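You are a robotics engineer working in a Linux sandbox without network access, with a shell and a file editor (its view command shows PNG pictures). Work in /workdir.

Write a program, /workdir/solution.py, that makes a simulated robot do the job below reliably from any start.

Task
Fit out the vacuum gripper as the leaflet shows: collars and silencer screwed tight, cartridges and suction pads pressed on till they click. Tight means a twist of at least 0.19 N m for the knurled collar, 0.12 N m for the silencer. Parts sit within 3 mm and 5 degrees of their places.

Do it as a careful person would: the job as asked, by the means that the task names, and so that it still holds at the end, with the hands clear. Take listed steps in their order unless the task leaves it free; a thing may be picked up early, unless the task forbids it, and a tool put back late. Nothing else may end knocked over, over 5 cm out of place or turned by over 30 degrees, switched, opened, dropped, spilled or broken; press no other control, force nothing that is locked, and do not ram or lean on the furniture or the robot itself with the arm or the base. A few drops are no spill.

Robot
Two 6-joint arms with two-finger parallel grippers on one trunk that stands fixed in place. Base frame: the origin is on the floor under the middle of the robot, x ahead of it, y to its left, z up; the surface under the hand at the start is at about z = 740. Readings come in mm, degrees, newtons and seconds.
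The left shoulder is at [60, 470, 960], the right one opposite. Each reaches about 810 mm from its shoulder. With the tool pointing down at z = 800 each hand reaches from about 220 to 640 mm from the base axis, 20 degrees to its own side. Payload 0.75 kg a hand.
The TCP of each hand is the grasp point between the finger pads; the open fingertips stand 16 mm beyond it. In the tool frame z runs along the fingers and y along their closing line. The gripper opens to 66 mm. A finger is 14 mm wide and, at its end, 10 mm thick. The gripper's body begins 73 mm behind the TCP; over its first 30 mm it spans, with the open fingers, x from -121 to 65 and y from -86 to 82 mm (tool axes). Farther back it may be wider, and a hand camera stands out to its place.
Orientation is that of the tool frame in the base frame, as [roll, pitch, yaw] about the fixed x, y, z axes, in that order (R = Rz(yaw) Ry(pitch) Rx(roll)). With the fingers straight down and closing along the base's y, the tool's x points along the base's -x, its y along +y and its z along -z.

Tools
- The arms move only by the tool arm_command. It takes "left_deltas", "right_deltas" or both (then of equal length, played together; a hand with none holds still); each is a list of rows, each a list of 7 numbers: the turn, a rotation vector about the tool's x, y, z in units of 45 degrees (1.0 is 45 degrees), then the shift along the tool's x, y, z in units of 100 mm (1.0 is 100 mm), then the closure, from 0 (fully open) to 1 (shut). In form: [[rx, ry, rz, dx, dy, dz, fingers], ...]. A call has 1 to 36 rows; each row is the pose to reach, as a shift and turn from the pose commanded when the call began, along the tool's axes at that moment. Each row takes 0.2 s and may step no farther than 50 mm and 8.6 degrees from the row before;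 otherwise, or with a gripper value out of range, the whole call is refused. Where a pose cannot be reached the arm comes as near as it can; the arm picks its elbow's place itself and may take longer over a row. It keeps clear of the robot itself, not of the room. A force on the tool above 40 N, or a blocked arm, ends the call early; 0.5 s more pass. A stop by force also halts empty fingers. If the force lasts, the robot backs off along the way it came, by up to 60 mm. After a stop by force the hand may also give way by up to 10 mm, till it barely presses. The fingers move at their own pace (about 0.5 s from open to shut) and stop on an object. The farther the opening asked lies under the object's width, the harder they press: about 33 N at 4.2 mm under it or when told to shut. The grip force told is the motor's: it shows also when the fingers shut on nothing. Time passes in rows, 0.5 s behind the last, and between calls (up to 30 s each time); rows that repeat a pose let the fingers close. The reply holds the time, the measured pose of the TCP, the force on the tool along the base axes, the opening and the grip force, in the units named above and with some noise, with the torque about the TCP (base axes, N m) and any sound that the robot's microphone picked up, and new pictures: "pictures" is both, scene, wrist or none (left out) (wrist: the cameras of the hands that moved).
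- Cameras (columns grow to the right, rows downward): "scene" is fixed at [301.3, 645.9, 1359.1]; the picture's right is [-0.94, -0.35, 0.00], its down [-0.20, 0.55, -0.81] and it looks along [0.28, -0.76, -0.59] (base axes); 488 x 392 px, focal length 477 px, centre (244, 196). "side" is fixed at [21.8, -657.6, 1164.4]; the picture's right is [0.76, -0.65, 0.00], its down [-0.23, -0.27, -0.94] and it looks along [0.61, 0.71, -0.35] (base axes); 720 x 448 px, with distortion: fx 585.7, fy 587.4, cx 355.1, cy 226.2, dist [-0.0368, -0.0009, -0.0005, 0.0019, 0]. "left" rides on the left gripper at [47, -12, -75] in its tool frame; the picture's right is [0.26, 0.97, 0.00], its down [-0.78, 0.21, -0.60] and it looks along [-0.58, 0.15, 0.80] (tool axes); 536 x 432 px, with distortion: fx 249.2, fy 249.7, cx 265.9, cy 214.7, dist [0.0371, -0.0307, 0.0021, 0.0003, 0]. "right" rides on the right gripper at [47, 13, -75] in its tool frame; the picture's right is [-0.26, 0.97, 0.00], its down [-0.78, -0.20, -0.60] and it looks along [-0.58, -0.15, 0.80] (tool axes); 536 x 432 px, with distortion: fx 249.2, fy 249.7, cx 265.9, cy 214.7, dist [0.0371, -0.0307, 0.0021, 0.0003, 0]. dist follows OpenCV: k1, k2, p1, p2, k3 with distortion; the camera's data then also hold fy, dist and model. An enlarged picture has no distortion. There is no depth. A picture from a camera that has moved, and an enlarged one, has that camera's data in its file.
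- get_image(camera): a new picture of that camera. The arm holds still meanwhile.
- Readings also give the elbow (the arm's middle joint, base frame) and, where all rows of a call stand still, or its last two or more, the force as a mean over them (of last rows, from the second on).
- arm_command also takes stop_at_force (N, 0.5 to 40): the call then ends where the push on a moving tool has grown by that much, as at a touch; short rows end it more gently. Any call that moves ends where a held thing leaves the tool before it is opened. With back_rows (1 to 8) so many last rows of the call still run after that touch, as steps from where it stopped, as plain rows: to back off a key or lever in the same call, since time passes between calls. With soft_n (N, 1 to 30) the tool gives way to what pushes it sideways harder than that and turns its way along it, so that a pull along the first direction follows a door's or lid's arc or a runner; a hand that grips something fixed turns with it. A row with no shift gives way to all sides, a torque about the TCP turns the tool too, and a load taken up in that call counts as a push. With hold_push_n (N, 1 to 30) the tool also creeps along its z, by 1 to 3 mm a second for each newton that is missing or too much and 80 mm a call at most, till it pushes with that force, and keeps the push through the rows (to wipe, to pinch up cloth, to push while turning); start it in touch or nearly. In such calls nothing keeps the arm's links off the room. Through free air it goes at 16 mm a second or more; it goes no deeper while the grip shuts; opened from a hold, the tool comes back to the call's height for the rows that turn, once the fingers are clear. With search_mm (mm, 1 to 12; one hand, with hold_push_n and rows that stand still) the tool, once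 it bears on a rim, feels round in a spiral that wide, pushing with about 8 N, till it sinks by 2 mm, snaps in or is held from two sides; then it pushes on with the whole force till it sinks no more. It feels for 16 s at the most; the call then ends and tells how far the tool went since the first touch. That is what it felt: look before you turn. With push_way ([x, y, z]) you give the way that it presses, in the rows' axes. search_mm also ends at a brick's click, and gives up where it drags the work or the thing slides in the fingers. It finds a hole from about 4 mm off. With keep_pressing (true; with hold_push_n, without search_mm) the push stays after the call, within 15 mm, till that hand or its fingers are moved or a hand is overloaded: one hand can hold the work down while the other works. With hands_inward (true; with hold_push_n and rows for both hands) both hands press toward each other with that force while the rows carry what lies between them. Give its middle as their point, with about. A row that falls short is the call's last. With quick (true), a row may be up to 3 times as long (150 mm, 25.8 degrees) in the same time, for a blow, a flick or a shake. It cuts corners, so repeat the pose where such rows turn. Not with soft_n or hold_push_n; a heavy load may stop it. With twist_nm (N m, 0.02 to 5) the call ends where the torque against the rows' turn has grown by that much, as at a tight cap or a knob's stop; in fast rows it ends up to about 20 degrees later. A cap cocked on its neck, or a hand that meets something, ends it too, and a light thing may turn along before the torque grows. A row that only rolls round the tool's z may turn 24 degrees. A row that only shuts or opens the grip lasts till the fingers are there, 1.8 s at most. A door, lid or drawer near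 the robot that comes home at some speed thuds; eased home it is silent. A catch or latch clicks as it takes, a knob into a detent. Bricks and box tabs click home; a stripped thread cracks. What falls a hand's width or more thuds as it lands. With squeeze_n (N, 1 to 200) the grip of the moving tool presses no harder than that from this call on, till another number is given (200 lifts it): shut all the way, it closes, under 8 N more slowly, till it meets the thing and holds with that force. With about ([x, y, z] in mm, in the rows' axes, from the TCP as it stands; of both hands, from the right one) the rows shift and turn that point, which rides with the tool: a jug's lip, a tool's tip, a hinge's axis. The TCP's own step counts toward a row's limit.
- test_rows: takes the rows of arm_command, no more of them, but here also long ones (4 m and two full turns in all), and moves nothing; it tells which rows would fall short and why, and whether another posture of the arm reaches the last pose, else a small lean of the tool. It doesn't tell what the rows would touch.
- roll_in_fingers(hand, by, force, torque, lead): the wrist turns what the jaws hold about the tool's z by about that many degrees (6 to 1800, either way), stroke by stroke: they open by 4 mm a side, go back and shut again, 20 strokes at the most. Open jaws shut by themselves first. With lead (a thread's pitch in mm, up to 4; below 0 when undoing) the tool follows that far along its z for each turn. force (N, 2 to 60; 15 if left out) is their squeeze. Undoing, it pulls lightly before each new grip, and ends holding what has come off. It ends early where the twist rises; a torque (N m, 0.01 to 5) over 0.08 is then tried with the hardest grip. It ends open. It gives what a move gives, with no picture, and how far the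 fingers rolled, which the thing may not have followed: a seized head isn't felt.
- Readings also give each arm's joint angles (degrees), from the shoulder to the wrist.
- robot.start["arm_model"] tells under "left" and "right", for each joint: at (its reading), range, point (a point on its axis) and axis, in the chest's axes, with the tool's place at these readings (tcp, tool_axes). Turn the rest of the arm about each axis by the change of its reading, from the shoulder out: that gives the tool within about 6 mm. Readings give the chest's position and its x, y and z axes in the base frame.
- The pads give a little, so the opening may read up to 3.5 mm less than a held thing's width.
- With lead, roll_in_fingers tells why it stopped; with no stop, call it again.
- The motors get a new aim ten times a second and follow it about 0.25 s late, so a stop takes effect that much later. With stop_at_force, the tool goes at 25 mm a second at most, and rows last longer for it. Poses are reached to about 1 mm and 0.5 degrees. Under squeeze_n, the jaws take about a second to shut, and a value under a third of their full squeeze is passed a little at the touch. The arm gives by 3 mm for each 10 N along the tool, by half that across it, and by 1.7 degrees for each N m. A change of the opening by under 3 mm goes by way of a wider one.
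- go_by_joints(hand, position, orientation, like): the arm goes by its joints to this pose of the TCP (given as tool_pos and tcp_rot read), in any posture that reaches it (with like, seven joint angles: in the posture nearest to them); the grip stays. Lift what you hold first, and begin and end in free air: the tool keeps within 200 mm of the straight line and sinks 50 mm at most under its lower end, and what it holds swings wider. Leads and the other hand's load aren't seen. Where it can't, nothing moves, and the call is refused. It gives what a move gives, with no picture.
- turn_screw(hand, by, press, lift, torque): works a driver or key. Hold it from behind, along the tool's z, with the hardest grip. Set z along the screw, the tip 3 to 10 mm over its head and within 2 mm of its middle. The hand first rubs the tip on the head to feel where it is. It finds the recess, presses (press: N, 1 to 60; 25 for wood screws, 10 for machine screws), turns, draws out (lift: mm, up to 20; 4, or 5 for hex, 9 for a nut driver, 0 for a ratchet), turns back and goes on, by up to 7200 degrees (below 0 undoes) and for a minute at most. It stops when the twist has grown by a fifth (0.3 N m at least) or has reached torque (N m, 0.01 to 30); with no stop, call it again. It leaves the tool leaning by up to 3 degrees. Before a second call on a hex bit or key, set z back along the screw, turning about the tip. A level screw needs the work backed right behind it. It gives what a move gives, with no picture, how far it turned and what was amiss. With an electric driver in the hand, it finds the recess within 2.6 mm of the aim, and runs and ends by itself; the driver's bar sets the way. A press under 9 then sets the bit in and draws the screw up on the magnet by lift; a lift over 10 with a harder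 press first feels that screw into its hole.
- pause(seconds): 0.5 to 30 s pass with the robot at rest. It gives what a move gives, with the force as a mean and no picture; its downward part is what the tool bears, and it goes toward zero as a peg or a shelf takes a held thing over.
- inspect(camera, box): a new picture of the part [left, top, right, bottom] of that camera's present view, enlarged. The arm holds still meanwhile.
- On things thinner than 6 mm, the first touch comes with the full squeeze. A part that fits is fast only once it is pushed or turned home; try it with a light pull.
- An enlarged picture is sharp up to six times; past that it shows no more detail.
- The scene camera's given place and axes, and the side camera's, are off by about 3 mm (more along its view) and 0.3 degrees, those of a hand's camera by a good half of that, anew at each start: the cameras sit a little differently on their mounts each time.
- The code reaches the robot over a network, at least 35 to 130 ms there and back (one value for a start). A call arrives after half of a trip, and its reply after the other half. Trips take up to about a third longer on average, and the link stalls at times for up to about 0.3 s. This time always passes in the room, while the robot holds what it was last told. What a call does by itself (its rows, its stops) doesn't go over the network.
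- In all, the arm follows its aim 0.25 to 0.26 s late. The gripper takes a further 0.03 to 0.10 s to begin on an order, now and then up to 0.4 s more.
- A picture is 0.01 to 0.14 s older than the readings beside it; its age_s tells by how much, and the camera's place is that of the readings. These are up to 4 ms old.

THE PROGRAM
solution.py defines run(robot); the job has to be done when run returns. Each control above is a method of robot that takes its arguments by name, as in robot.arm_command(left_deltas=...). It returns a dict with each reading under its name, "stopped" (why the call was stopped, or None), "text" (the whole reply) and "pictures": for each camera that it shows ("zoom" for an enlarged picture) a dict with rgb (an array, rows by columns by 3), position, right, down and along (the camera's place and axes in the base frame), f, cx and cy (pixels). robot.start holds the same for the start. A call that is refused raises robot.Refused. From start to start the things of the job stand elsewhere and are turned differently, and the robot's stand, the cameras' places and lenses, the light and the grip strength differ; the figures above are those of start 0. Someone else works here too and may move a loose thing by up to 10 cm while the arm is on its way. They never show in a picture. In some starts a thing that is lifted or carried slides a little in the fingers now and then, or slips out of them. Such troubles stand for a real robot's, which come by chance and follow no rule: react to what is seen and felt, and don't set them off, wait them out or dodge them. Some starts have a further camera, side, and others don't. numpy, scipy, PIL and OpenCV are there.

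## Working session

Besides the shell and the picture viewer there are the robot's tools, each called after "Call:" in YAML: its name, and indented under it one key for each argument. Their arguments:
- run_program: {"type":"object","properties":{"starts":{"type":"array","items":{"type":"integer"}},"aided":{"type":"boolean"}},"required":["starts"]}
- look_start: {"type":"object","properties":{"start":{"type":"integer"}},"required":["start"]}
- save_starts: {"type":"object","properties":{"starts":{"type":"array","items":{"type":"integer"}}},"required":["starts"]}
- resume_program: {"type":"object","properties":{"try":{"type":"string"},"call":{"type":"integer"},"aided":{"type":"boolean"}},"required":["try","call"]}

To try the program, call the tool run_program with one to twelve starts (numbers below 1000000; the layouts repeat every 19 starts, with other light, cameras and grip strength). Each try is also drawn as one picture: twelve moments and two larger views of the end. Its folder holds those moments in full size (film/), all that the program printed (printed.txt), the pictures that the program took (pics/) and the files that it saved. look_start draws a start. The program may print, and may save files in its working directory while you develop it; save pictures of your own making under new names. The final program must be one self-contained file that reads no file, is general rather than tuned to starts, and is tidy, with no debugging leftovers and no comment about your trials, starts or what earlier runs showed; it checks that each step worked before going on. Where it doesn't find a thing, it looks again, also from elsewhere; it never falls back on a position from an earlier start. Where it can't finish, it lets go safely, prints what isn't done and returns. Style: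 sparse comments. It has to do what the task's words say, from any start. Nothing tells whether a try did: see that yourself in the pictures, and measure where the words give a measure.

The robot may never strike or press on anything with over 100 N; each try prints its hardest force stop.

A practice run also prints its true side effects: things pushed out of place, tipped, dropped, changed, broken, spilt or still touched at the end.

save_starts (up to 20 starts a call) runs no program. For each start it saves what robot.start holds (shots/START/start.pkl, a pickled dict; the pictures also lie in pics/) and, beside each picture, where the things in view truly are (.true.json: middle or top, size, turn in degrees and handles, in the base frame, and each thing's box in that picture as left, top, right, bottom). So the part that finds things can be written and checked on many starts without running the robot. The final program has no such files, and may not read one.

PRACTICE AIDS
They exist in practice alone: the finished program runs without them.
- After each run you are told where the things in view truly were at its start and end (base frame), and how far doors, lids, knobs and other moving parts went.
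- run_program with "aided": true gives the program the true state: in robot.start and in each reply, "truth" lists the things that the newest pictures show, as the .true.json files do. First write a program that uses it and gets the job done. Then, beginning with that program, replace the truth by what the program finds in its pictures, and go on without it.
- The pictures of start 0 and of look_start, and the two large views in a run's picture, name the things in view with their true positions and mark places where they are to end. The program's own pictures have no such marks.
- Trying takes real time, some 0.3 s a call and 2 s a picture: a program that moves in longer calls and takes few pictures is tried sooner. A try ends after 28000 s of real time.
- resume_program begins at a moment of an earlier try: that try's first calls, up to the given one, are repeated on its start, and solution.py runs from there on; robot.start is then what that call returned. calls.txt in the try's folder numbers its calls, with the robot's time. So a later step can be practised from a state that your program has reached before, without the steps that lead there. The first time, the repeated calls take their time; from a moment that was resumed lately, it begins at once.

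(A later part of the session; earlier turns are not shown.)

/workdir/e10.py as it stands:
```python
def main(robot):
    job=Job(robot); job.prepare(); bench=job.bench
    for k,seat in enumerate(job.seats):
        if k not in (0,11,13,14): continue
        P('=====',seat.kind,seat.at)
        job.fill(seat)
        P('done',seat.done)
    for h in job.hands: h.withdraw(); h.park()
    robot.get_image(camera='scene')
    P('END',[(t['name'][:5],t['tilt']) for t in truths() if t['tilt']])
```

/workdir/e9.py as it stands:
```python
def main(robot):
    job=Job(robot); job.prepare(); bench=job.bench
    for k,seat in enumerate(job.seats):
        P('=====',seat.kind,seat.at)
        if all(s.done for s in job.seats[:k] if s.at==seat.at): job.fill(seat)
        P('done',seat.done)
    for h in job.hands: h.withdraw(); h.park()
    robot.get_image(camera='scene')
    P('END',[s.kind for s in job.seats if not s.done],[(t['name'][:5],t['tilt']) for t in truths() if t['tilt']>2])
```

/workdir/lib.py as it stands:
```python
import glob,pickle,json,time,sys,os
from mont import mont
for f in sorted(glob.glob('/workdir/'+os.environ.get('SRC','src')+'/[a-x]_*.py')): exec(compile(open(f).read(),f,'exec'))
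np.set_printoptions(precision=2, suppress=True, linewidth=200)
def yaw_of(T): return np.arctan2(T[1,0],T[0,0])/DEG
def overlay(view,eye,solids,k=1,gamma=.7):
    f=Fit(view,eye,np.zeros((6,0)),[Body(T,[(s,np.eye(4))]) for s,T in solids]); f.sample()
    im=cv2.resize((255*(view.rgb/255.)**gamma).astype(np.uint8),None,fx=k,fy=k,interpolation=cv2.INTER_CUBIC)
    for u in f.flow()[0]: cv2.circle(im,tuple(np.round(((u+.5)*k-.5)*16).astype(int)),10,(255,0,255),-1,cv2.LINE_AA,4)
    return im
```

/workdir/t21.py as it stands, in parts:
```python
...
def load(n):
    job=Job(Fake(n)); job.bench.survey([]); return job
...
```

Call:
run_program:
  starts: [36,37,38,39,40,41,42,43,44,45,46,47]

```text
start 36: the program ran to its end; ended at 1846 s after 1032 calls; force stops 0; side effects: none; picture: runs/024_start36/film.png
truly, at the start (base frame, mm): spacer sleeve middle [570.0, 211.0, 765.0], turned 81.0 degrees; spacer sleeve middle [561.0, 152.0, 765.0], turned 81.0 degrees; spacer sleeve middle [515.0, 220.0, 765.0], turned 81.0 degrees; spacer sleeve middle [506.0, 161.0, 765.0], turned 81.0 degrees; knurled collar middle [460.0, 229.0, 760.0], turned 81.0 degrees; large suction pad middle [597.0, -129.0, 772.0], turned 100.0 degrees; knurled collar middle [450.0, 169.0, 760.0], turned 81.0 degrees; large suction pad middle [536.0, -213.0, 772.0], turned 100.0 degrees; knurled collar middle [404.0, 237.0, 760.0], turned 81.0 degrees; small suction pad middle [609.0, -200.0, 772.0], turned 100.0 degrees; knurled collar middle [395.0, 178.0, 760.0], turned 81.0 degrees; small suction pad middle [524.0, -142.0, 772.0], turned 100.0 degrees; silencer middle [685.0, -151.0, 784.0], turned 100.0 degrees; ejector cartridge middle [677.0, -103.0, 771.0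], turned 100.0 degrees; filter cartridge middle [694.0, -198.0, 768.0], turned 100.0 degrees; brown mailer front wall middle [405.0, -670.0, 741.0], turned to 0.0 degrees (shut 90.0, open 0.0)
truly, at the end (base frame, mm): spacer sleeve middle [460.0, 108.0, 815.0], turned 70.0 degrees; spacer sleeve middle [460.0, -68.0, 815.0], turned 74.0 degrees; spacer sleeve middle [560.0, 108.0, 815.0], turned 74.0 degrees; spacer sleeve middle [560.0, -68.0, 815.0], turned 148.0 degrees; knurled collar middle [560.0, 108.0, 832.0], turned 64.0 degrees; large suction pad middle [460.0, 108.0, 858.0], turned 123.0 degrees; knurled collar middle [460.0, -68.0, 832.0], turned 29.0 degrees; large suction pad middle [560.0, 108.0, 858.0], turned -156.0 degrees; knurled collar middle [560.0, -68.0, 832.0], turned -5.0 degrees; small suction pad middle [560.0, -68.0, 858.0], turned 113.0 degrees; knurled collar middle [460.0, 108.0, 832.0], turned 69.0 degrees; small suction pad middle [460.0, -68.0, 858.0], turned 84.0 degrees; silencer middle [510.0, 20.0, 822.0], turned 127.0 degrees; ejector cartridge middle [510.0, 64.0, 809.0], turned 98.0 degrees; filter cartridge middle [510.0, -24.0, 806.0], turned 122.0 degrees; brown mailer front wall middle [405.0, -670.0, 741.0], turned to 0.0 degrees (shut 90.0, open 0.0)
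truly, parts that move: brown mailer front wall turns from 90 (shut) to 0 (open) degrees: 0 at the start, 0 to 0 on the way, 0 at the end
all parts are fitted

start 37: the program ran to its end; ended at 1821 s after 1016 calls; force stops 0; side effects: none; picture: runs/024_start37/film.png
truly, at the start (base frame, mm): spacer sleeve middle [596.0, 297.0, 765.0], turned 120.0 degrees; spacer sleeve middle [626.0, 245.0, 765.0], turned 120.0 degrees; spacer sleeve middle [548.0, 270.0, 765.0], turned 120.0 degrees; spacer sleeve middle [577.0, 218.0, 765.0], turned 120.0 degrees; knurled collar middle [499.0, 242.0, 760.0], turned 120.0 degrees; large suction pad middle [520.0, -205.0, 772.0], turned 76.0 degrees; knurled collar middle [528.0, 190.0, 760.0], turned 120.0 degrees; large suction pad middle [430.0, -257.0, 772.0], turned 76.0 degrees; knurled collar middle [450.0, 215.0, 760.0], turned 120.0 degrees; small suction pad middle [502.0, -275.0, 772.0], turned 76.0 degrees; knurled collar middle [480.0, 162.0, 760.0], turned 120.0 degrees; small suction pad middle [448.0, -187.0, 772.0], turned 76.0 degrees; silencer middle [592.0, -261.0, 784.0], turned 76.0 degrees; ejector cartridge middle [604.0, -214.0, 771.0], turned 76.0 degrees; filter cartridge middle [581.0, -307.0, 768.0], turned 76.0 degrees; pad board middle [515.0, -241.0, 753.0], turned -104.0 degrees
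truly, at the end (base frame, mm): spacer sleeve middle [560.0, 108.0, 815.0], turned 97.0 degrees; spacer sleeve middle [460.0, -68.0, 815.0], turned 86.0 degrees; spacer sleeve middle [460.0, 108.0, 815.0], turned 100.0 degrees; spacer sleeve middle [560.0, -68.0, 815.0], turned 108.0 degrees; knurled collar middle [560.0, -68.0, 832.0], turned 22.0 degrees; large suction pad middle [460.0, 108.0, 858.0], turned 137.0 degrees; knurled collar middle [460.0, 108.0, 832.0], turned 104.0 degrees; large suction pad middle [560.0, 108.0, 858.0], turned 178.0 degrees; knurled collar middle [560.0, 108.0, 832.0], turned 107.0 degrees; small suction pad middle [560.0, -68.0, 858.0], turned 99.0 degrees; knurled collar middle [460.0, -68.0, 832.0], turned 115.0 degrees; small suction pad middle [460.0, -68.0, 858.0], turned 84.0 degrees; silencer middle [510.0, 20.0, 822.0], turned 102.0 degrees; ejector cartridge middle [510.0, 64.0, 809.0], turned 140.0 degrees; filter cartridge middle [510.0, -24.0, 806.0], turned 103.0 degrees; brown mailer front wall middle [405.0, -670.0, 741.0], turned to 0.0 degrees (shut 90.0, open 0.0)
truly, parts that move: brown mailer front wall turns from 90 (shut) to 0 (open) degrees: 0 at the start, 0 to 0 on the way, 0 at the end
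all parts are fitted

start 38: the program ran to its end; ended at 1825 s after 1034 calls; force stops 0; side effects: none; picture: runs/024_start38/film.png
truly, at the start (base frame, mm): spacer sleeve middle [654.0, 229.0, 765.0], turned 86.0 degrees; spacer sleeve middle [649.0, 169.0, 765.0], turned 86.0 degrees; spacer sleeve middle [598.0, 233.0, 765.0], turned 86.0 degrees; spacer sleeve middle [594.0, 173.0, 765.0], turned 86.0 degrees; knurled collar middle [542.0, 237.0, 760.0], turned 86.0 degrees; large suction pad middle [536.0, -201.0, 772.0], turned 79.0 degrees; knurled collar middle [538.0, 177.0, 760.0], turned 86.0 degrees; large suction pad middle [450.0, -257.0, 772.0], turned 79.0 degrees; knurled collar middle [486.0, 241.0, 760.0], turned 86.0 degrees; small suction pad middle [522.0, -272.0, 772.0], turned 79.0 degrees; knurled collar middle [482.0, 181.0, 760.0], turned 86.0 degrees; small suction pad middle [464.0, -186.0, 772.0], turned 79.0 degrees; silencer middle [612.0, -253.0, 784.0], turned 79.0 degrees; ejector cartridge middle [621.0, -206.0, 771.0], turned 79.0 degrees; filter cartridge middle [602.0, -300.0, 768.0], turned 79.0 degrees; pad board middle [533.0, -237.0, 753.0], turned -101.0 degrees
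truly, at the end (base frame, mm): spacer sleeve middle [560.0, -68.0, 815.0], turned 48.0 degrees; spacer sleeve middle [460.0, -68.0, 815.0], turned 74.0 degrees; spacer sleeve middle [560.0, 108.0, 815.0], turned 75.0 degrees; spacer sleeve middle [461.0, 108.0, 815.0], turned 98.0 degrees; knurled collar middle [560.0, -68.0, 832.0], turned 6.0 degrees; large suction pad middle [460.0, 108.0, 858.0], turned 156.0 degrees; knurled collar middle [460.0, -68.0, 832.0], turned 62.0 degrees; large suction pad middle [560.0, 108.0, 858.0], turned 162.0 degrees; knurled collar middle [460.0, 108.0, 832.0], turned 58.0 degrees; small suction pad middle [460.0, -68.0, 858.0], turned 103.0 degrees; knurled collar middle [560.0, 108.0, 832.0], turned 65.0 degrees; small suction pad middle [560.0, -68.0, 858.0], turned 83.0 degrees; silencer middle [510.0, 20.0, 822.0], turned 110.0 degrees; ejector cartridge middle [510.0, 64.0, 809.0], turned 96.0 degrees; filter cartridge middle [510.0, -24.0, 806.0], turned 105.0 degrees; brown mailer front wall middle [405.0, -670.0, 741.0], turned to 0.0 degrees (shut 90.0, open 0.0)
truly, parts that move: brown mailer front wall turns from 90 (shut) to 0 (open) degrees: 0 at the start, 0 to 0 on the way, 0 at the end
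all parts are fitted

start 39: the program ran to its end; ended at 1635 s after 969 calls; force stops 0; side effects: none; picture: runs/024_start39/film.png
truly, at the start (base frame, mm): spacer sleeve middle [592.0, 151.0, 765.0], turned 58.0 degrees; spacer sleeve middle [560.0, 100.0, 765.0], turned 58.0 degrees; spacer sleeve middle [544.0, 180.0, 765.0], turned 58.0 degrees; spacer sleeve middle [512.0, 129.0, 765.0], turned 58.0 degrees; knurled collar middle [497.0, 210.0, 760.0], turned 58.0 degrees; large suction pad middle [494.0, -101.0, 772.0], turned 100.0 degrees; knurled collar middle [465.0, 159.0, 760.0], turned 58.0 degrees; large suction pad middle [434.0, -185.0, 772.0], turned 100.0 degrees; knurled collar middle [449.0, 240.0, 760.0], turned 58.0 degrees; small suction pad middle [507.0, -172.0, 772.0], turned 100.0 degrees; knurled collar middle [417.0, 189.0, 760.0], turned 58.0 degrees; small suction pad middle [421.0, -114.0, 772.0], turned 100.0 degrees; silencer middle [583.0, -122.0, 784.0], turned 100.0 degrees; ejector cartridge middle [575.0, -75.0, 771.0], turned 100.0 degrees; filter cartridge middle [591.0, -169.0, 768.0], turned 100.0 degrees; brown mailer right outer wall middle [381.0, -788.0, 741.0], turned to -0.0 degrees (shut 90.0, open 0.0)
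truly, at the end (base frame, mm): spacer sleeve middle [460.0, -68.0, 815.0], turned 42.0 degrees; spacer sleeve middle [360.0, -68.0, 815.0], turned 34.0 degrees; spacer sleeve middle [460.0, 108.0, 815.0], turned 46.0 degrees; spacer sleeve middle [360.0, 108.0, 815.0], turned -25.0 degrees; knurled collar middle [360.0, 108.0, 832.0], turned 17.0 degrees; large suction pad middle [360.0, 108.0, 858.0], turned 84.0 degrees; knurled collar middle [460.0, -68.0, 832.0], turned -84.0 degrees; large suction pad middle [460.0, 108.0, 858.0], turned 146.0 degrees; knurled collar middle [460.0, 108.0, 832.0], turned 35.0 degrees; small suction pad middle [460.0, -68.0, 858.0], turned 111.0 degrees; knurled collar middle [360.0, -68.0, 832.0], turned 25.0 degrees; small suction pad middle [360.0, -68.0, 858.0], turned 68.0 degrees; silencer middle [410.0, 20.0, 822.0], turned 127.0 degrees; ejector cartridge middle [410.0, 64.0, 809.0], turned 139.0 degrees; filter cartridge middle [410.0, -24.0, 806.0], turned 123.0 degrees; brown mailer front wall middle [305.0, -670.0, 741.0], turned to 0.0 degrees (shut 90.0, open 0.0)
truly, parts that move: brown mailer right outer wall turns from 90 (shut) to 0 (open) degrees: -0 at the start, -0 to -0 on the way, -0 at the end; brown mailer front wall turns from 90 (shut) to 0 (open) degrees: 0 at the start, 0 to 0 on the way, 0 at the end
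hitch: stopped in row 8 (left hand): the held thing left the tool; the commanded pose is now the measured one
all parts are fitted

start 40: the program ran to its end; ended at 2210 s after 1260 calls; force stops 0; side effects: none; picture: runs/024_start40/film.png
truly, at the start (base frame, mm): spacer sleeve middle [633.0, 230.0, 765.0], turned 69.0 degrees; spacer sleeve middle [612.0, 174.0, 765.0], turned 69.0 degrees; spacer sleeve middle [581.0, 250.0, 765.0], turned 69.0 degrees; spacer sleeve middle [559.0, 194.0, 765.0], turned 69.0 degrees; knurled collar middle [529.0, 270.0, 760.0], turned 69.0 degrees; large suction pad middle [567.0, -155.0, 772.0], turned 101.0 degrees; knurled collar middle [507.0, 214.0, 760.0], turned 69.0 degrees; large suction pad middle [509.0, -241.0, 772.0], turned 101.0 degrees; knurled collar middle [476.0, 290.0, 760.0], turned 69.0 degrees; small suction pad middle [581.0, -226.0, 772.0], turned 101.0 degrees; knurled collar middle [455.0, 234.0, 760.0], turned 69.0 degrees; small suction pad middle [494.0, -170.0, 772.0], turned 101.0 degrees; silencer middle [656.0, -174.0, 784.0], turned 101.0 degrees; ejector cartridge middle [647.0, -127.0, 771.0], turned 101.0 degrees; filter cartridge middle [666.0, -221.0, 768.0], turned 101.0 degrees; brown mailer right front ear middle [407.0, -775.0, 741.0], turned to -0.0 degrees (shut 90.0, open 0.0)
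truly, at the end (base frame, mm): spacer sleeve middle [560.0, -68.0, 815.0], turned 27.0 degrees; spacer sleeve middle [460.0, -68.0, 815.0], turned 59.0 degrees; spacer sleeve middle [460.0, 108.0, 815.0], turned 49.0 degrees; spacer sleeve middle [560.0, 108.0, 815.0], turned 51.0 degrees; knurled collar middle [560.0, -68.0, 832.0], turned 3.0 degrees; large suction pad middle [460.0, 108.0, 858.0], turned 161.0 degrees; knurled collar middle [460.0, -68.0, 832.0], turned 4.0 degrees; large suction pad middle [560.0, 108.0, 858.0], turned 108.0 degrees; knurled collar middle [460.0, 108.0, 832.0], turned 39.0 degrees; small suction pad middle [459.0, -68.0, 858.0], turned 123.0 degrees; knurled collar middle [560.0, 108.0, 832.0], turned 57.0 degrees; small suction pad middle [560.0, -68.0, 858.0], turned 105.0 degrees; silencer middle [510.0, 20.0, 822.0], turned 116.0 degrees; ejector cartridge middle [510.0, 64.0, 809.0], turned 114.0 degrees; filter cartridge middle [510.0, -24.0, 806.0], turned 125.0 degrees; brown mailer front wall middle [406.0, -670.0, 741.0], turned to 0.0 degrees (shut 90.0, open 0.0)
truly, parts that move: brown mailer right front ear turns from 90 (shut) to 0 (open) degrees: -0 at the start, -0 to -0 on the way, -0 at the end; brown mailer front wall turns from 90 (shut) to 0 (open) degrees: 0 at the start, 0 to 0 on the way, 0 at the end
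hitch: the collar is not where it was
all parts are fitted

start 41: the program ran to its end; ended at 1871 s after 1083 calls; force stops 0; side effects: none; picture: runs/024_start41/film.png
truly, at the start (base frame, mm): spacer sleeve middle [584.0, 284.0, 765.0], turned 89.0 degrees; spacer sleeve middle [583.0, 224.0, 765.0], turned 89.0 degrees; spacer sleeve middle [528.0, 284.0, 765.0], turned 89.0 degrees; spacer sleeve middle [527.0, 224.0, 765.0], turned 89.0 degrees; knurled collar middle [472.0, 285.0, 760.0], turned 89.0 degrees; large suction pad middle [607.0, -165.0, 772.0], turned 59.0 degrees; knurled collar middle [471.0, 225.0, 760.0], turned 89.0 degrees; large suction pad middle [506.0, -189.0, 772.0], turned 59.0 degrees; knurled collar middle [416.0, 285.0, 760.0], turned 89.0 degrees; small suction pad middle [569.0, -227.0, 772.0], turned 59.0 degrees; knurled collar middle [415.0, 225.0, 760.0], turned 89.0 degrees; small suction pad middle [543.0, -127.0, 772.0], turned 59.0 degrees; silencer middle [660.0, -239.0, 784.0], turned 59.0 degrees; ejector cartridge middle [685.0, -198.0, 771.0], turned 59.0 degrees; filter cartridge middle [635.0, -280.0, 768.0], turned 59.0 degrees; brown mailer front wall middle [406.0, -670.0, 741.0], turned to 0.0 degrees (shut 90.0, open 0.0)
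truly, at the end (base frame, mm): spacer sleeve middle [560.0, -68.0, 815.0], turned 91.0 degrees; spacer sleeve middle [460.0, -68.0, 815.0], turned 62.0 degrees; spacer sleeve middle [460.0, 108.0, 815.0], turned 68.0 degrees; spacer sleeve middle [560.0, 108.0, 815.0], turned 77.0 degrees; knurled collar middle [560.0, -68.0, 832.0], turned -13.0 degrees; large suction pad middle [460.0, 108.0, 858.0], turned 70.0 degrees; knurled collar middle [460.0, -68.0, 832.0], turned 16.0 degrees; large suction pad middle [560.0, 108.0, 858.0], turned 159.0 degrees; knurled collar middle [460.0, 108.0, 832.0], turned 61.0 degrees; small suction pad middle [560.0, -67.0, 858.0], turned 73.0 degrees; knurled collar middle [560.0, 108.0, 832.0], turned 78.0 degrees; small suction pad middle [460.0, -68.0, 858.0], turned 45.0 degrees; silencer middle [510.0, 20.0, 822.0], turned 70.0 degrees; ejector cartridge middle [510.0, 64.0, 809.0], turned 94.0 degrees; filter cartridge middle [510.0, -24.0, 806.0], turned 84.0 degrees; brown mailer front wall middle [406.0, -670.0, 741.0], turned to 0.0 degrees (shut 90.0, open 0.0)
truly, parts that move: brown mailer front wall turns from 90 (shut) to 0 (open) degrees: 0 at the start, 0 to 0 on the way, 0 at the end
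all parts are fitted

start 42: the program ran to its end; ended at 1737 s after 1017 calls; force stops 0; side effects: none; picture: runs/024_start42/film.png
truly, at the start (base frame, mm): spacer sleeve middle [460.0, 162.0, 765.0], turned 94.0 degrees; spacer sleeve middle [465.0, 103.0, 765.0], turned 94.0 degrees; spacer sleeve middle [405.0, 159.0, 765.0], turned 94.0 degrees; spacer sleeve middle [409.0, 99.0, 765.0], turned 94.0 degrees; knurled collar middle [349.0, 155.0, 760.0], turned 94.0 degrees; large suction pad middle [435.0, -283.0, 772.0], turned 80.0 degrees; knurled collar middle [353.0, 95.0, 760.0], turned 94.0 degrees; large suction pad middle [350.0, -341.0, 772.0], turned 80.0 degrees; knurled collar middle [293.0, 151.0, 760.0], turned 94.0 degrees; small suction pad middle [422.0, -354.0, 772.0], turned 80.0 degrees; knurled collar middle [297.0, 91.0, 760.0], turned 94.0 degrees; small suction pad middle [362.0, -270.0, 772.0], turned 80.0 degrees; silencer middle [511.0, -333.0, 784.0], turned 80.0 degrees; ejector cartridge middle [520.0, -286.0, 771.0], turned 80.0 degrees; filter cartridge middle [503.0, -380.0, 768.0], turned 80.0 degrees; sleeve board middle [379.0, 127.0, 750.0], turned -86.0 degrees
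truly, at the end (base frame, mm): spacer sleeve middle [460.0, -168.0, 815.0], turned 12.0 degrees; spacer sleeve middle [360.0, -168.0, 815.0], turned 68.0 degrees; spacer sleeve middle [360.0, 8.0, 815.0], turned 79.0 degrees; spacer sleeve middle [460.0, 8.0, 815.0], turned 92.0 degrees; knurled collar middle [360.0, -168.0, 832.0], turned 60.0 degrees; large suction pad middle [460.0, 9.0, 858.0], turned 105.0 degrees; knurled collar middle [460.0, -168.0, 832.0], turned 52.0 degrees; large suction pad middle [360.0, 9.0, 858.0], turned 114.0 degrees; knurled collar middle [360.0, 8.0, 832.0], turned 48.0 degrees; small suction pad middle [360.0, -168.0, 858.0], turned 108.0 degrees; knurled collar middle [460.0, 8.0, 832.0], turned 99.0 degrees; small suction pad middle [460.0, -168.0, 858.0], turned 84.0 degrees; silencer middle [410.0, -80.0, 822.0], turned 114.0 degrees; ejector cartridge middle [411.0, -35.0, 810.0], turned 109.0 degrees; filter cartridge middle [410.0, -124.0, 806.0], turned 129.0 degrees; brown mailer left front ear middle [307.0, -665.0, 741.0], turned to -0.0 degrees (shut 90.0, open 0.0)
truly, parts that move: brown mailer left front ear turns from 90 (shut) to 0 (open) degrees: -0 at the start, -0 to -0 on the way, -0 at the end
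hitch: stopped in row 8 (left hand): the held thing left the tool; the commanded pose is now the measured one
hitch: stopped in row 3 (left hand): the held thing left the tool; the commanded pose is now the measured one
all parts are fitted

start 43: the program ran to its end; ended at 2002 s after 1176 calls; force stops 0; side effects: none; picture: runs/024_start43/film.png
truly, at the start (base frame, mm): spacer sleeve middle [576.0, 223.0, 765.0], turned 88.0 degrees; spacer sleeve middle [574.0, 163.0, 765.0], turned 88.0 degrees; spacer sleeve middle [520.0, 225.0, 765.0], turned 88.0 degrees; spacer sleeve middle [518.0, 165.0, 765.0], turned 88.0 degrees; knurled collar middle [464.0, 226.0, 760.0], turned 88.0 degrees; large suction pad middle [585.0, -208.0, 772.0], turned 88.0 degrees; knurled collar middle [462.0, 167.0, 760.0], turned 88.0 degrees; large suction pad middle [508.0, -277.0, 772.0], turned 88.0 degrees; knurled collar middle [408.0, 228.0, 760.0], turned 88.0 degrees; small suction pad middle [582.0, -280.0, 772.0], turned 88.0 degrees; knurled collar middle [406.0, 168.0, 760.0], turned 88.0 degrees; small suction pad middle [511.0, -205.0, 772.0], turned 88.0 degrees; silencer middle [668.0, -247.0, 784.0], turned 88.0 degrees; ejector cartridge middle [669.0, -199.0, 771.0], turned 88.0 degrees; filter cartridge middle [666.0, -295.0, 768.0], turned 88.0 degrees; sleeve board middle [491.0, 196.0, 750.0], turned -92.0 degrees
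truly, at the end (base frame, mm): spacer sleeve middle [460.0, 108.0, 815.0], turned 71.0 degrees; spacer sleeve middle [460.0, -68.0, 815.0], turned 60.0 degrees; spacer sleeve middle [560.0, 108.0, 815.0], turned 74.0 degrees; spacer sleeve middle [560.0, -68.0, 815.0], turned 148.0 degrees; knurled collar middle [560.0, -68.0, 832.0], turned 4.0 degrees; large suction pad middle [460.0, 108.0, 858.0], turned 152.0 degrees; knurled collar middle [460.0, -68.0, 832.0], turned 78.0 degrees; large suction pad middle [560.0, 108.0, 858.0], turned 178.0 degrees; knurled collar middle [460.0, 108.0, 832.0], turned 59.0 degrees; small suction pad middle [560.0, -69.0, 858.0], turned 107.0 degrees; knurled collar middle [560.0, 108.0, 832.0], turned 77.0 degrees; small suction pad middle [460.0, -68.0, 858.0], turned 102.0 degrees; silencer middle [510.0, 20.0, 822.0], turned 111.0 degrees; ejector cartridge middle [510.0, 64.0, 809.0], turned 130.0 degrees; filter cartridge middle [510.0, -24.0, 806.0], turned 118.0 degrees; brown mailer front wall middle [405.0, -670.0, 741.0], turned to 0.0 degrees (shut 90.0, open 0.0)
truly, parts that move: brown mailer front wall turns from 90 (shut) to 0 (open) degrees: 0 at the start, 0 to 0 on the way, 0 at the end
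all parts are fitted

start 44: the program ran to its end; ended at 1933 s after 1061 calls; force stops 0; side effects: none; picture: runs/024_start44/film.png
truly, at the start (base frame, mm): spacer sleeve middle [661.0, 219.0, 765.0], turned 73.0 degrees; spacer sleeve middle [644.0, 162.0, 765.0], turned 73.0 degrees; spacer sleeve middle [608.0, 235.0, 765.0], turned 73.0 degrees; spacer sleeve middle [590.0, 178.0, 765.0], turned 73.0 degrees; knurled collar middle [554.0, 251.0, 760.0], turned 73.0 degrees; large suction pad middle [506.0, -214.0, 772.0], turned 75.0 degrees; knurled collar middle [537.0, 194.0, 760.0], turned 73.0 degrees; large suction pad middle [416.0, -263.0, 772.0], turned 75.0 degrees; knurled collar middle [500.0, 267.0, 760.0], turned 73.0 degrees; small suction pad middle [487.0, -283.0, 772.0], turned 75.0 degrees; knurled collar middle [483.0, 210.0, 760.0], turned 73.0 degrees; small suction pad middle [435.0, -194.0, 772.0], turned 75.0 degrees; silencer middle [578.0, -271.0, 784.0], turned 75.0 degrees; ejector cartridge middle [590.0, -224.0, 771.0], turned 75.0 degrees; filter cartridge middle [565.0, -317.0, 768.0], turned 75.0 degrees; pad board middle [501.0, -249.0, 753.0], turned -105.0 degrees
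truly, at the end (base frame, mm): spacer sleeve middle [560.0, -68.0, 815.0], turned 33.0 degrees; spacer sleeve middle [460.0, -68.0, 815.0], turned 81.0 degrees; spacer sleeve middle [560.0, 108.0, 815.0], turned 54.0 degrees; spacer sleeve middle [460.0, 108.0, 815.0], turned 72.0 degrees; knurled collar middle [560.0, -68.0, 832.0], turned -14.0 degrees; large suction pad middle [460.0, 108.0, 858.0], turned 136.0 degrees; knurled collar middle [460.0, -68.0, 832.0], turned 44.0 degrees; large suction pad middle [560.0, 108.0, 858.0], turned 178.0 degrees; knurled collar middle [460.0, 108.0, 832.0], turned 45.0 degrees; small suction pad middle [560.0, -68.0, 858.0], turned 91.0 degrees; knurled collar middle [560.0, 108.0, 832.0], turned 52.0 degrees; small suction pad middle [460.0, -68.0, 858.0], turned 82.0 degrees; silencer middle [510.0, 20.0, 822.0], turned 101.0 degrees; ejector cartridge middle [510.0, 64.0, 809.0], turned 100.0 degrees; filter cartridge middle [510.0, -24.0, 806.0], turned 102.0 degrees; brown mailer front wall middle [406.0, -670.0, 741.0], turned to 0.0 degrees (shut 90.0, open 0.0)
truly, parts that move: brown mailer front wall turns from 90 (shut) to 0 (open) degrees: 0 at the start, 0 to 0 on the way, 0 at the end
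all parts are fitted

start 45: the program ran to its end; ended at 1585 s after 926 calls; force stops 0; side effects: none; picture: runs/024_start45/film.png
truly, at the start (base frame, mm): spacer sleeve middle [515.0, 130.0, 765.0], turned 61.0 degrees; spacer sleeve middle [486.0, 77.0, 765.0], turned 61.0 degrees; spacer sleeve middle [466.0, 157.0, 765.0], turned 61.0 degrees; spacer sleeve middle [437.0, 105.0, 765.0], turned 61.0 degrees; knurled collar middle [417.0, 184.0, 760.0], turned 61.0 degrees; large suction pad middle [429.0, -185.0, 772.0], turned 107.0 degrees; knurled collar middle [388.0, 132.0, 760.0], turned 61.0 degrees; large suction pad middle [379.0, -276.0, 772.0], turned 107.0 degrees; knurled collar middle [368.0, 211.0, 760.0], turned 61.0 degrees; small suction pad middle [450.0, -254.0, 772.0], turned 107.0 degrees; knurled collar middle [339.0, 159.0, 760.0], turned 61.0 degrees; small suction pad middle [358.0, -207.0, 772.0], turned 107.0 degrees; silencer middle [519.0, -195.0, 784.0], turned 107.0 degrees; ejector cartridge middle [505.0, -149.0, 771.0], turned 107.0 degrees; filter cartridge middle [533.0, -241.0, 768.0], turned 107.0 degrees; pad board middle [443.0, -219.0, 753.0], turned -73.0 degrees
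truly, at the end (base frame, mm): spacer sleeve middle [310.0, 58.0, 815.0], turned 39.0 degrees; spacer sleeve middle [310.0, -119.0, 815.0], turned 92.0 degrees; spacer sleeve middle [410.0, 58.0, 815.0], turned 49.0 degrees; spacer sleeve middle [410.0, -118.0, 815.0], turned 24.0 degrees; knurled collar middle [310.0, -118.0, 832.0], turned 6.0 degrees; large suction pad middle [410.0, 58.0, 858.0], turned 118.0 degrees; knurled collar middle [410.0, -118.0, 832.0], turned 75.0 degrees; large suction pad middle [310.0, 58.0, 858.0], turned 141.0 degrees; knurled collar middle [310.0, 58.0, 832.0], turned 44.0 degrees; small suction pad middle [410.0, -118.0, 858.0], turned 125.0 degrees; knurled collar middle [410.0, 58.0, 832.0], turned 34.0 degrees; small suction pad middle [310.0, -118.0, 858.0], turned 135.0 degrees; silencer middle [360.0, -30.0, 822.0], turned 138.0 degrees; ejector cartridge middle [360.0, 15.0, 810.0], turned 131.0 degrees; filter cartridge middle [360.0, -74.0, 806.0], turned 143.0 degrees; brown mailer front wall middle [255.0, -720.0, 741.0], turned to 0.0 degrees (shut 90.0, open 0.0)
truly, parts that move: brown mailer front wall turns from 90 (shut) to 0 (open) degrees: 0 at the start, 0 to 0 on the way, 0 at the end; brown mailer left outer wall turns from 90 (shut) to 0 (open) degrees: -0 at the start, -0 to -0 on the way, -0 at the end
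all parts are fitted

start 46: the program ran to its end; ended at 1864 s after 1086 calls; force stops 0; side effects: none; picture: runs/024_start46/film.png
truly, at the start (base frame, mm): spacer sleeve middle [634.0, 248.0, 765.0], turned 76.0 degrees; spacer sleeve middle [620.0, 190.0, 765.0], turned 76.0 degrees; spacer sleeve middle [580.0, 262.0, 765.0], turned 76.0 degrees; spacer sleeve middle [566.0, 204.0, 765.0], turned 76.0 degrees; knurled collar middle [526.0, 276.0, 760.0], turned 76.0 degrees; large suction pad middle [477.0, -196.0, 772.0], turned 116.0 degrees; knurled collar middle [511.0, 217.0, 760.0], turned 76.0 degrees; large suction pad middle [442.0, -293.0, 772.0], turned 116.0 degrees; knurled collar middle [472.0, 289.0, 760.0], turned 76.0 degrees; small suction pad middle [509.0, -260.0, 772.0], turned 116.0 degrees; knurled collar middle [457.0, 231.0, 760.0], turned 76.0 degrees; small suction pad middle [411.0, -228.0, 772.0], turned 116.0 degrees; silencer middle [569.0, -191.0, 784.0], turned 116.0 degrees; ejector cartridge middle [548.0, -148.0, 771.0], turned 116.0 degrees; filter cartridge middle [590.0, -235.0, 768.0], turned 116.0 degrees; brown mailer right front ear middle [407.0, -775.0, 741.0], turned to -0.0 degrees (shut 90.0, open 0.0)
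truly, at the end (base frame, mm): spacer sleeve middle [560.0, 108.0, 815.0], turned 61.0 degrees; spacer sleeve middle [460.0, -68.0, 815.0], turned 61.0 degrees; spacer sleeve middle [460.0, 108.0, 815.0], turned 58.0 degrees; spacer sleeve middle [560.0, -68.0, 815.0], turned 82.0 degrees; knurled collar middle [560.0, -68.0, 832.0], turned -23.0 degrees; large suction pad middle [460.0, 108.0, 858.0], turned -171.0 degrees; knurled collar middle [460.0, -68.0, 832.0], turned 16.0 degrees; large suction pad middle [560.0, 108.0, 858.0], turned -156.0 degrees; knurled collar middle [460.0, 108.0, 832.0], turned 48.0 degrees; small suction pad middle [560.0, -68.0, 858.0], turned 130.0 degrees; knurled collar middle [560.0, 108.0, 832.0], turned 62.0 degrees; small suction pad middle [460.0, -68.0, 858.0], turned 127.0 degrees; silencer middle [510.0, 20.0, 822.0], turned 142.0 degrees; ejector cartridge middle [510.0, 64.0, 809.0], turned 174.0 degrees; filter cartridge middle [510.0, -23.0, 806.0], turned 137.0 degrees; brown mailer front wall middle [406.0, -670.0, 741.0], turned to 0.0 degrees (shut 90.0, open 0.0)
truly, parts that move: brown mailer right front ear turns from 90 (shut) to 0 (open) degrees: -0 at the start, -0 to -0 on the way, -0 at the end; brown mailer front wall turns from 90 (shut) to 0 (open) degrees: 0 at the start, 0 to 0 on the way, 0 at the end
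all parts are fitted

start 47: the program ran to its end; ended at 1841 s after 1026 calls; force stops 0; side effects: none; picture: runs/024_start47/film.png
truly, at the start (base frame, mm): spacer sleeve middle [586.0, 256.0, 765.0], turned 80.0 degrees; spacer sleeve middle [576.0, 197.0, 765.0], turned 80.0 degrees; spacer sleeve middle [531.0, 266.0, 765.0], turned 80.0 degrees; spacer sleeve middle [521.0, 207.0, 765.0], turned 80.0 degrees; knurled collar middle [476.0, 276.0, 760.0], turned 80.0 degrees; large suction pad middle [533.0, -161.0, 772.0], turned 77.0 degrees; knurled collar middle [466.0, 217.0, 760.0], turned 80.0 degrees; large suction pad middle [445.0, -215.0, 772.0], turned 77.0 degrees; knurled collar middle [421.0, 286.0, 760.0], turned 80.0 degrees; small suction pad middle [517.0, -231.0, 772.0], turned 77.0 degrees; knurled collar middle [411.0, 226.0, 760.0], turned 80.0 degrees; small suction pad middle [461.0, -145.0, 772.0], turned 77.0 degrees; silencer middle [607.0, -215.0, 784.0], turned 77.0 degrees; ejector cartridge middle [618.0, -168.0, 771.0], turned 77.0 degrees; filter cartridge middle [596.0, -262.0, 768.0], turned 77.0 degrees; brown mailer front wall middle [405.0, -670.0, 741.0], turned to 0.0 degrees (shut 90.0, open 0.0)
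truly, at the end (base frame, mm): spacer sleeve middle [560.0, -68.0, 815.0], turned 78.0 degrees; spacer sleeve middle [460.0, -69.0, 815.0], turned 69.0 degrees; spacer sleeve middle [460.0, 108.0, 815.0], turned 71.0 degrees; spacer sleeve middle [560.0, 108.0, 815.0], turned 75.0 degrees; knurled collar middle [560.0, 108.0, 832.0], turned 48.0 degrees; large suction pad middle [460.0, 108.0, 858.0], turned 150.0 degrees; knurled collar middle [460.0, -68.0, 832.0], turned 4.0 degrees; large suction pad middle [560.0, 108.0, 858.0], turned 176.0 degrees; knurled collar middle [560.0, -68.0, 832.0], turned 3.0 degrees; small suction pad middle [461.0, -68.0, 858.0], turned 95.0 degrees; knurled collar middle [460.0, 108.0, 832.0], turned 61.0 degrees; small suction pad middle [560.0, -68.0, 858.0], turned 73.0 degrees; silencer middle [510.0, 20.0, 822.0], turned 85.0 degrees; ejector cartridge middle [510.0, 64.0, 809.0], turned 115.0 degrees; filter cartridge middle [510.0, -24.0, 806.0], turned 101.0 degrees; brown mailer front wall middle [405.0, -670.0, 741.0], turned to 0.0 degrees (shut 90.0, open 0.0)
truly, parts that move: brown mailer front wall turns from 90 (shut) to 0 (open) degrees: 0 at the start, 0 to 0 on the way, 0 at the end
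all parts are fitted
```

```bash
cd /workdir; ls runs/024_start36 runs/024_start36/film; ls runs/024_start36/pics | tail -5; grep -n "twist" runs/024_start36/calls.txt | sed -n 1,12p | cut -c1-260; python3 -c "
from PIL import Image
im=Image.open('runs/024_start36/film.png');print(im.size)"
```

```text
runs/024_start36:
calls.txt
film
film.png
pics
printed.txt
solution.py

runs/024_start36/film:
00_0s.png
01_80s.png
02_116s.png
03_187s.png
04_300s.png
05_422s.png
06_670s.png
07_871s.png
08_1093s.png
09_1348s.png
10_1575s.png
11_1846s.png
967_right.png
987_right.json
987_right.png
989_right.json
989_right.png
(1280, 1000)
```

View /workdir/runs/024_start36/film.png

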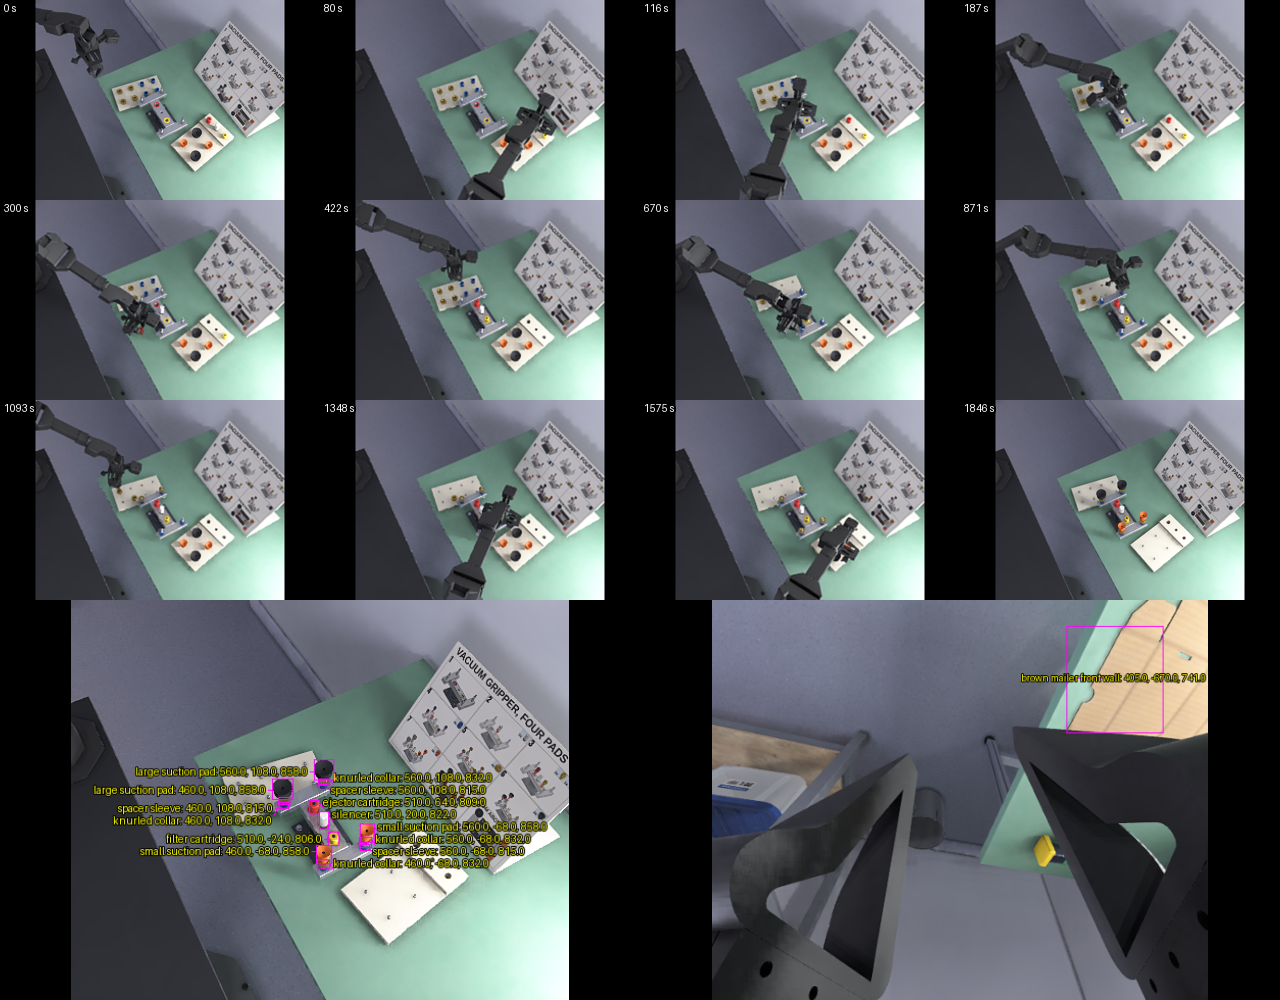

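```bash
cd /workdir && sed -n 60,110p runs/024_start36/calls.txt | cut -c1-220; for s in 39 40 42; do cat runs/024_start$s/printed.txt; done
```

```text
60 157.0 s arm_command
61 158.0 s arm_command
62 161.8 s arm_command
63 162.8 s arm_command
64 164.7 s arm_command
65 166.5 s arm_command
66 173.7 s arm_command
67 174.7 s arm_command
68 178.0 s arm_command
69 179.8 s arm_command
70 187.4 s arm_command
71 188.4 s arm_command
72 191.7 s arm_command
73 193.5 s arm_command
74 197.0 s arm_command
75 198.0 s arm_command
76 199.1 s arm_command
77 200.1 s arm_command
78 201.1 s arm_command
79 203.0 s arm_command
80 204.1 s arm_command
81 204.9 s arm_command
82 205.9 s arm_command
83 207.1 s arm_command
84 208.1 s arm_command
85 209.3 s arm_command
86 211.2 s arm_command
87 212.0 s arm_command
88 228.8 s arm_command
89 237.0 s arm_command
90 237.8 s arm_command
91 240.1 s arm_command
92 240.9 s arm_command
93 242.0 s arm_command
94 243.1 s arm_command
95 244.1 s arm_command
96 245.3 s arm_command
97 246.4 s arm_command
98 247.4 s arm_command
99 248.4 s arm_command
100 249.5 s arm_command
101 250.5 s arm_command
102 251.5 s arm_command
103 252.5 s arm_command
104 253.6 s arm_command
105 254.7 s arm_command
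106 255.7 s arm_command
107 256.7 s arm_command
108 257.7 s arm_command
109 258.7 s arm_command
110 259.7 s arm_command
hitch: stopped in row 8 (left hand): the held thing left the tool; the commanded pose is now the measured one
all parts are fitted
hitch: the collar is not where it was
all parts are fitted
hitch: stopped in row 8 (left hand): the held thing left the tool; the commanded pose is now the measured one
hitch: stopped in row 3 (left hand): the held thing left the tool; the commanded pose is now the measured one
all parts are fitted
```

```bash
cd /workdir && cp solution.py final_024.py; md5sum solution.py runs/024_start36/solution.py; grep -E "SCREW|roll|screwed" runs/023_start19/out.txt | cut -c1-150 | sed -n 1,34p; head -3 e9.py e10.py e11.py | cut -c1-200; cat replay.py | head -20
```

```text
0c5f8866ddea4ba472ebc92cb81d4424  solution.py
0c5f8866ddea4ba472ebc92cb81d4424  runs/024_start36/solution.py
#42 t112 SCREW left
#50 t130   roll 3..140 (0.068,)  tw 0.01 o 18.8 20.6 F 1.5
#55 t145   roll -140..140 (0.068,)  tw -0.02 o 20.5 20.5 F 1.6
#60 t158   roll -140..140 (0.068,)  tw -0.02 o 20.1 20.1 F 0.1
#64 t172   roll -140..140 (0.068,)  tw 0.02 o 20.3 20.0 F 0.1
#68 t180   roll -140..-98 (0.068,) STOP the torque gre tw -0.07 o 19.9 20.5 F 1.1
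#73 t191   roll -51..-6 (0.17,)  tw 0.18 o 20.2 18.4 F 0.6
#78 t198   roll -140..-135 (0.068,) STOP the torque gre tw -0.05 o 20.1 20.1 F -2.0
#87 t209   roll -50..-41 (0.1496,) STOP the torque gre tw -0.02 o 19.9 19.3 F 3.5
#92 t215   roll -50..-43 (0.1496,) STOP the torque gre tw -0.03 o 19.9 19.4 F 1.9
#94 t217 screwed True tilt 16
#390 t679 SCREW left
#398 t693   roll 4..140 (0.11200000000000002,)  tw 0.04 o 22.9 24.1 F 2.4
#408 t713   roll -140..140 (0.11200000000000002,)  tw 0.02 o 24.6 23.1 F -5.0
#414 t729   roll -140..139 (0.11200000000000002,)  tw 0.08 o 24.5 23.7 F -1.8
#419 t743   roll -140..139 (0.11200000000000002,)  tw 0.03 o 24.6 23.9 F 0.0
#423 t755   roll -140..140 (0.11200000000000002,)  tw 0.04 o 24.5 23.9 F -0.5
#427 t768   roll -140..139 (0.11200000000000002,)  tw 0.01 o 24.9 24.0 F 4.2
#432 t781   roll -140..140 (0.11200000000000002,)  tw 0.02 o 24.6 23.6 F 2.2
#437 t794   roll -140..140 (0.11200000000000002,)  tw 0.05 o 24.7 23.4 F 4.3
#443 t806   roll -140..18 (0.11200000000000002,) STOP the torque gre tw -0.00 o 24.6 24.5 F 1.8
#447 t813   roll -50..-28 (0.28,) STOP the torque gre tw -0.02 o 24.7 23.0 F 0.3
#452 t820   roll -50..-27 (0.28,) STOP the torque gre tw -0.10 o 25.2 22.8 F 6.8
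#454 t822 screwed True tilt 11
#509 t914 SCREW left
#516 t926   roll 4..140 (0.11200000000000002,)  tw 0.04 o 22.8 22.8 F 1.8
#520 t937   roll -140..140 (0.11200000000000002,)  tw 0.07 o 23.9 22.9 F -0.8
#524 t948   roll -140..139 (0.11200000000000002,)  tw 0.05 o 23.6 22.9 F -0.5
#528 t960   roll -140..139 (0.11200000000000002,)  tw 0.01 o 23.3 22.9 F 0.1
#532 t970   roll -140..139 (0.11200000000000002,)  tw 0.01 o 23.7 22.9 F 0.0
#536 t982   roll -140..139 (0.11200000000000002,)  tw 0.02 o 23.7 22.7 F -0.5
#542 t995   roll -140..139 (0.11200000000000002,)  tw 0.04 o 23.4 22.9 F 2.4
#547 t1007   roll -139..139 (0.11200000000000002,)  tw 0.03 o 23.7 23.0 F 1.3
#552 t1019   roll -140..11 (0.11200000000000002,) STOP the torque gre tw -0.02 o 23.5 23.4 F -0.3
==> e9.py <==
def main(robot):
    job=Job(robot); job.prepare(); bench=job.bench
    for k,seat in enumerate(job.seats):

==> e10.py <==
def main(robot):
    job=Job(robot); job.prepare(); bench=job.bench
    for k,seat in enumerate(job.seats):

==> e11.py <==

def pack(view): return dict(rgb=view.rgb,pose=view.pose,focal=view.focal,centre=view.centre,dist=view.dist)
def state(b): return [(t.kind,t.place,b.things.index(t.base) if t.base else None) for t in b.things]
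from lib import *
class Done(Exception): pass
def load_pic(f):
    d=json.load(open(f[:-4]+'.json')); d['rgb']=cv2.imread(f)[...,::-1].copy(); return d
def load_run(run):
    m,L,_,E=pickle.load(open(f'runs/{run}/log.pkl','rb'))
    fs=[f for f in sorted(glob.glob(f'runs/{run}/pics/*.png'),key=lambda f:int(f.split('/')[-1].split('_')[0])) if '/000_' not in f]
    it=iter(fs); out=[]
    for n,name,k,r in L:
        r=dict(r)
        if name in('get_image','inspect') or k.get('pictures'):
            f=next(it); r['file']=f
        out.append((n,name,k,r))
    return m,out,E
class Replay:
    Refused=KeyError
    def __init__(self,run):
        m,self.L,self.E=load_run(run); n=int(run.split('start')[1]); self.i=0
        self.start=self.E[0] if self.E else pickle.load(open(f'shots/{n}/start.pkl','rb'))
        self.start['arm_model']=m
```

```bash
cd /workdir && python3 - <<'E'
import pickle
m,LOG,_,EX=pickle.load(open('runs/023_start19/log.pkl','rb'))
r=[x for x in LOG if x[3].get('truth')][-1][3]
t=r['truth']; 
print(type(t), list(t)[:3] if isinstance(t,dict) else '')
for x in (t['things'] if isinstance(t,dict) else t)[:20]:
    if 'collar' in x['name'] or 'silencer' in x['name']: print(x)
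E
```

```text
<class 'list'> 
{'name': 'knurled collar', 'centre': [560.0, -68.0, 832.0], 'size': [25.0, 25.0, 12.0], 'yaw': 20.0, 'tilt': 0, 'foot_top_z': [826.0, 838.0]}
{'name': 'knurled collar', 'centre': [460.0, -68.0, 832.0], 'size': [25.0, 25.0, 12.0], 'yaw': 49.0, 'tilt': 0, 'foot_top_z': [826.0, 838.0]}
{'name': 'knurled collar', 'centre': [460.0, 108.0, 832.0], 'size': [25.0, 25.0, 12.0], 'yaw': 59.0, 'tilt': 0, 'foot_top_z': [826.0, 838.0]}
{'name': 'knurled collar', 'centre': [560.0, 108.0, 832.0], 'size': [25.0, 25.0, 12.0], 'yaw': 65.0, 'tilt': 0, 'foot_top_z': [826.0, 838.0]}
{'name': 'silencer', 'centre': [510.0, 20.0, 822.0], 'size': [21.0, 21.0, 52.0], 'yaw': 105.0, 'tilt': 0, 'foot_top_z': [796.0, 848.0]}
```

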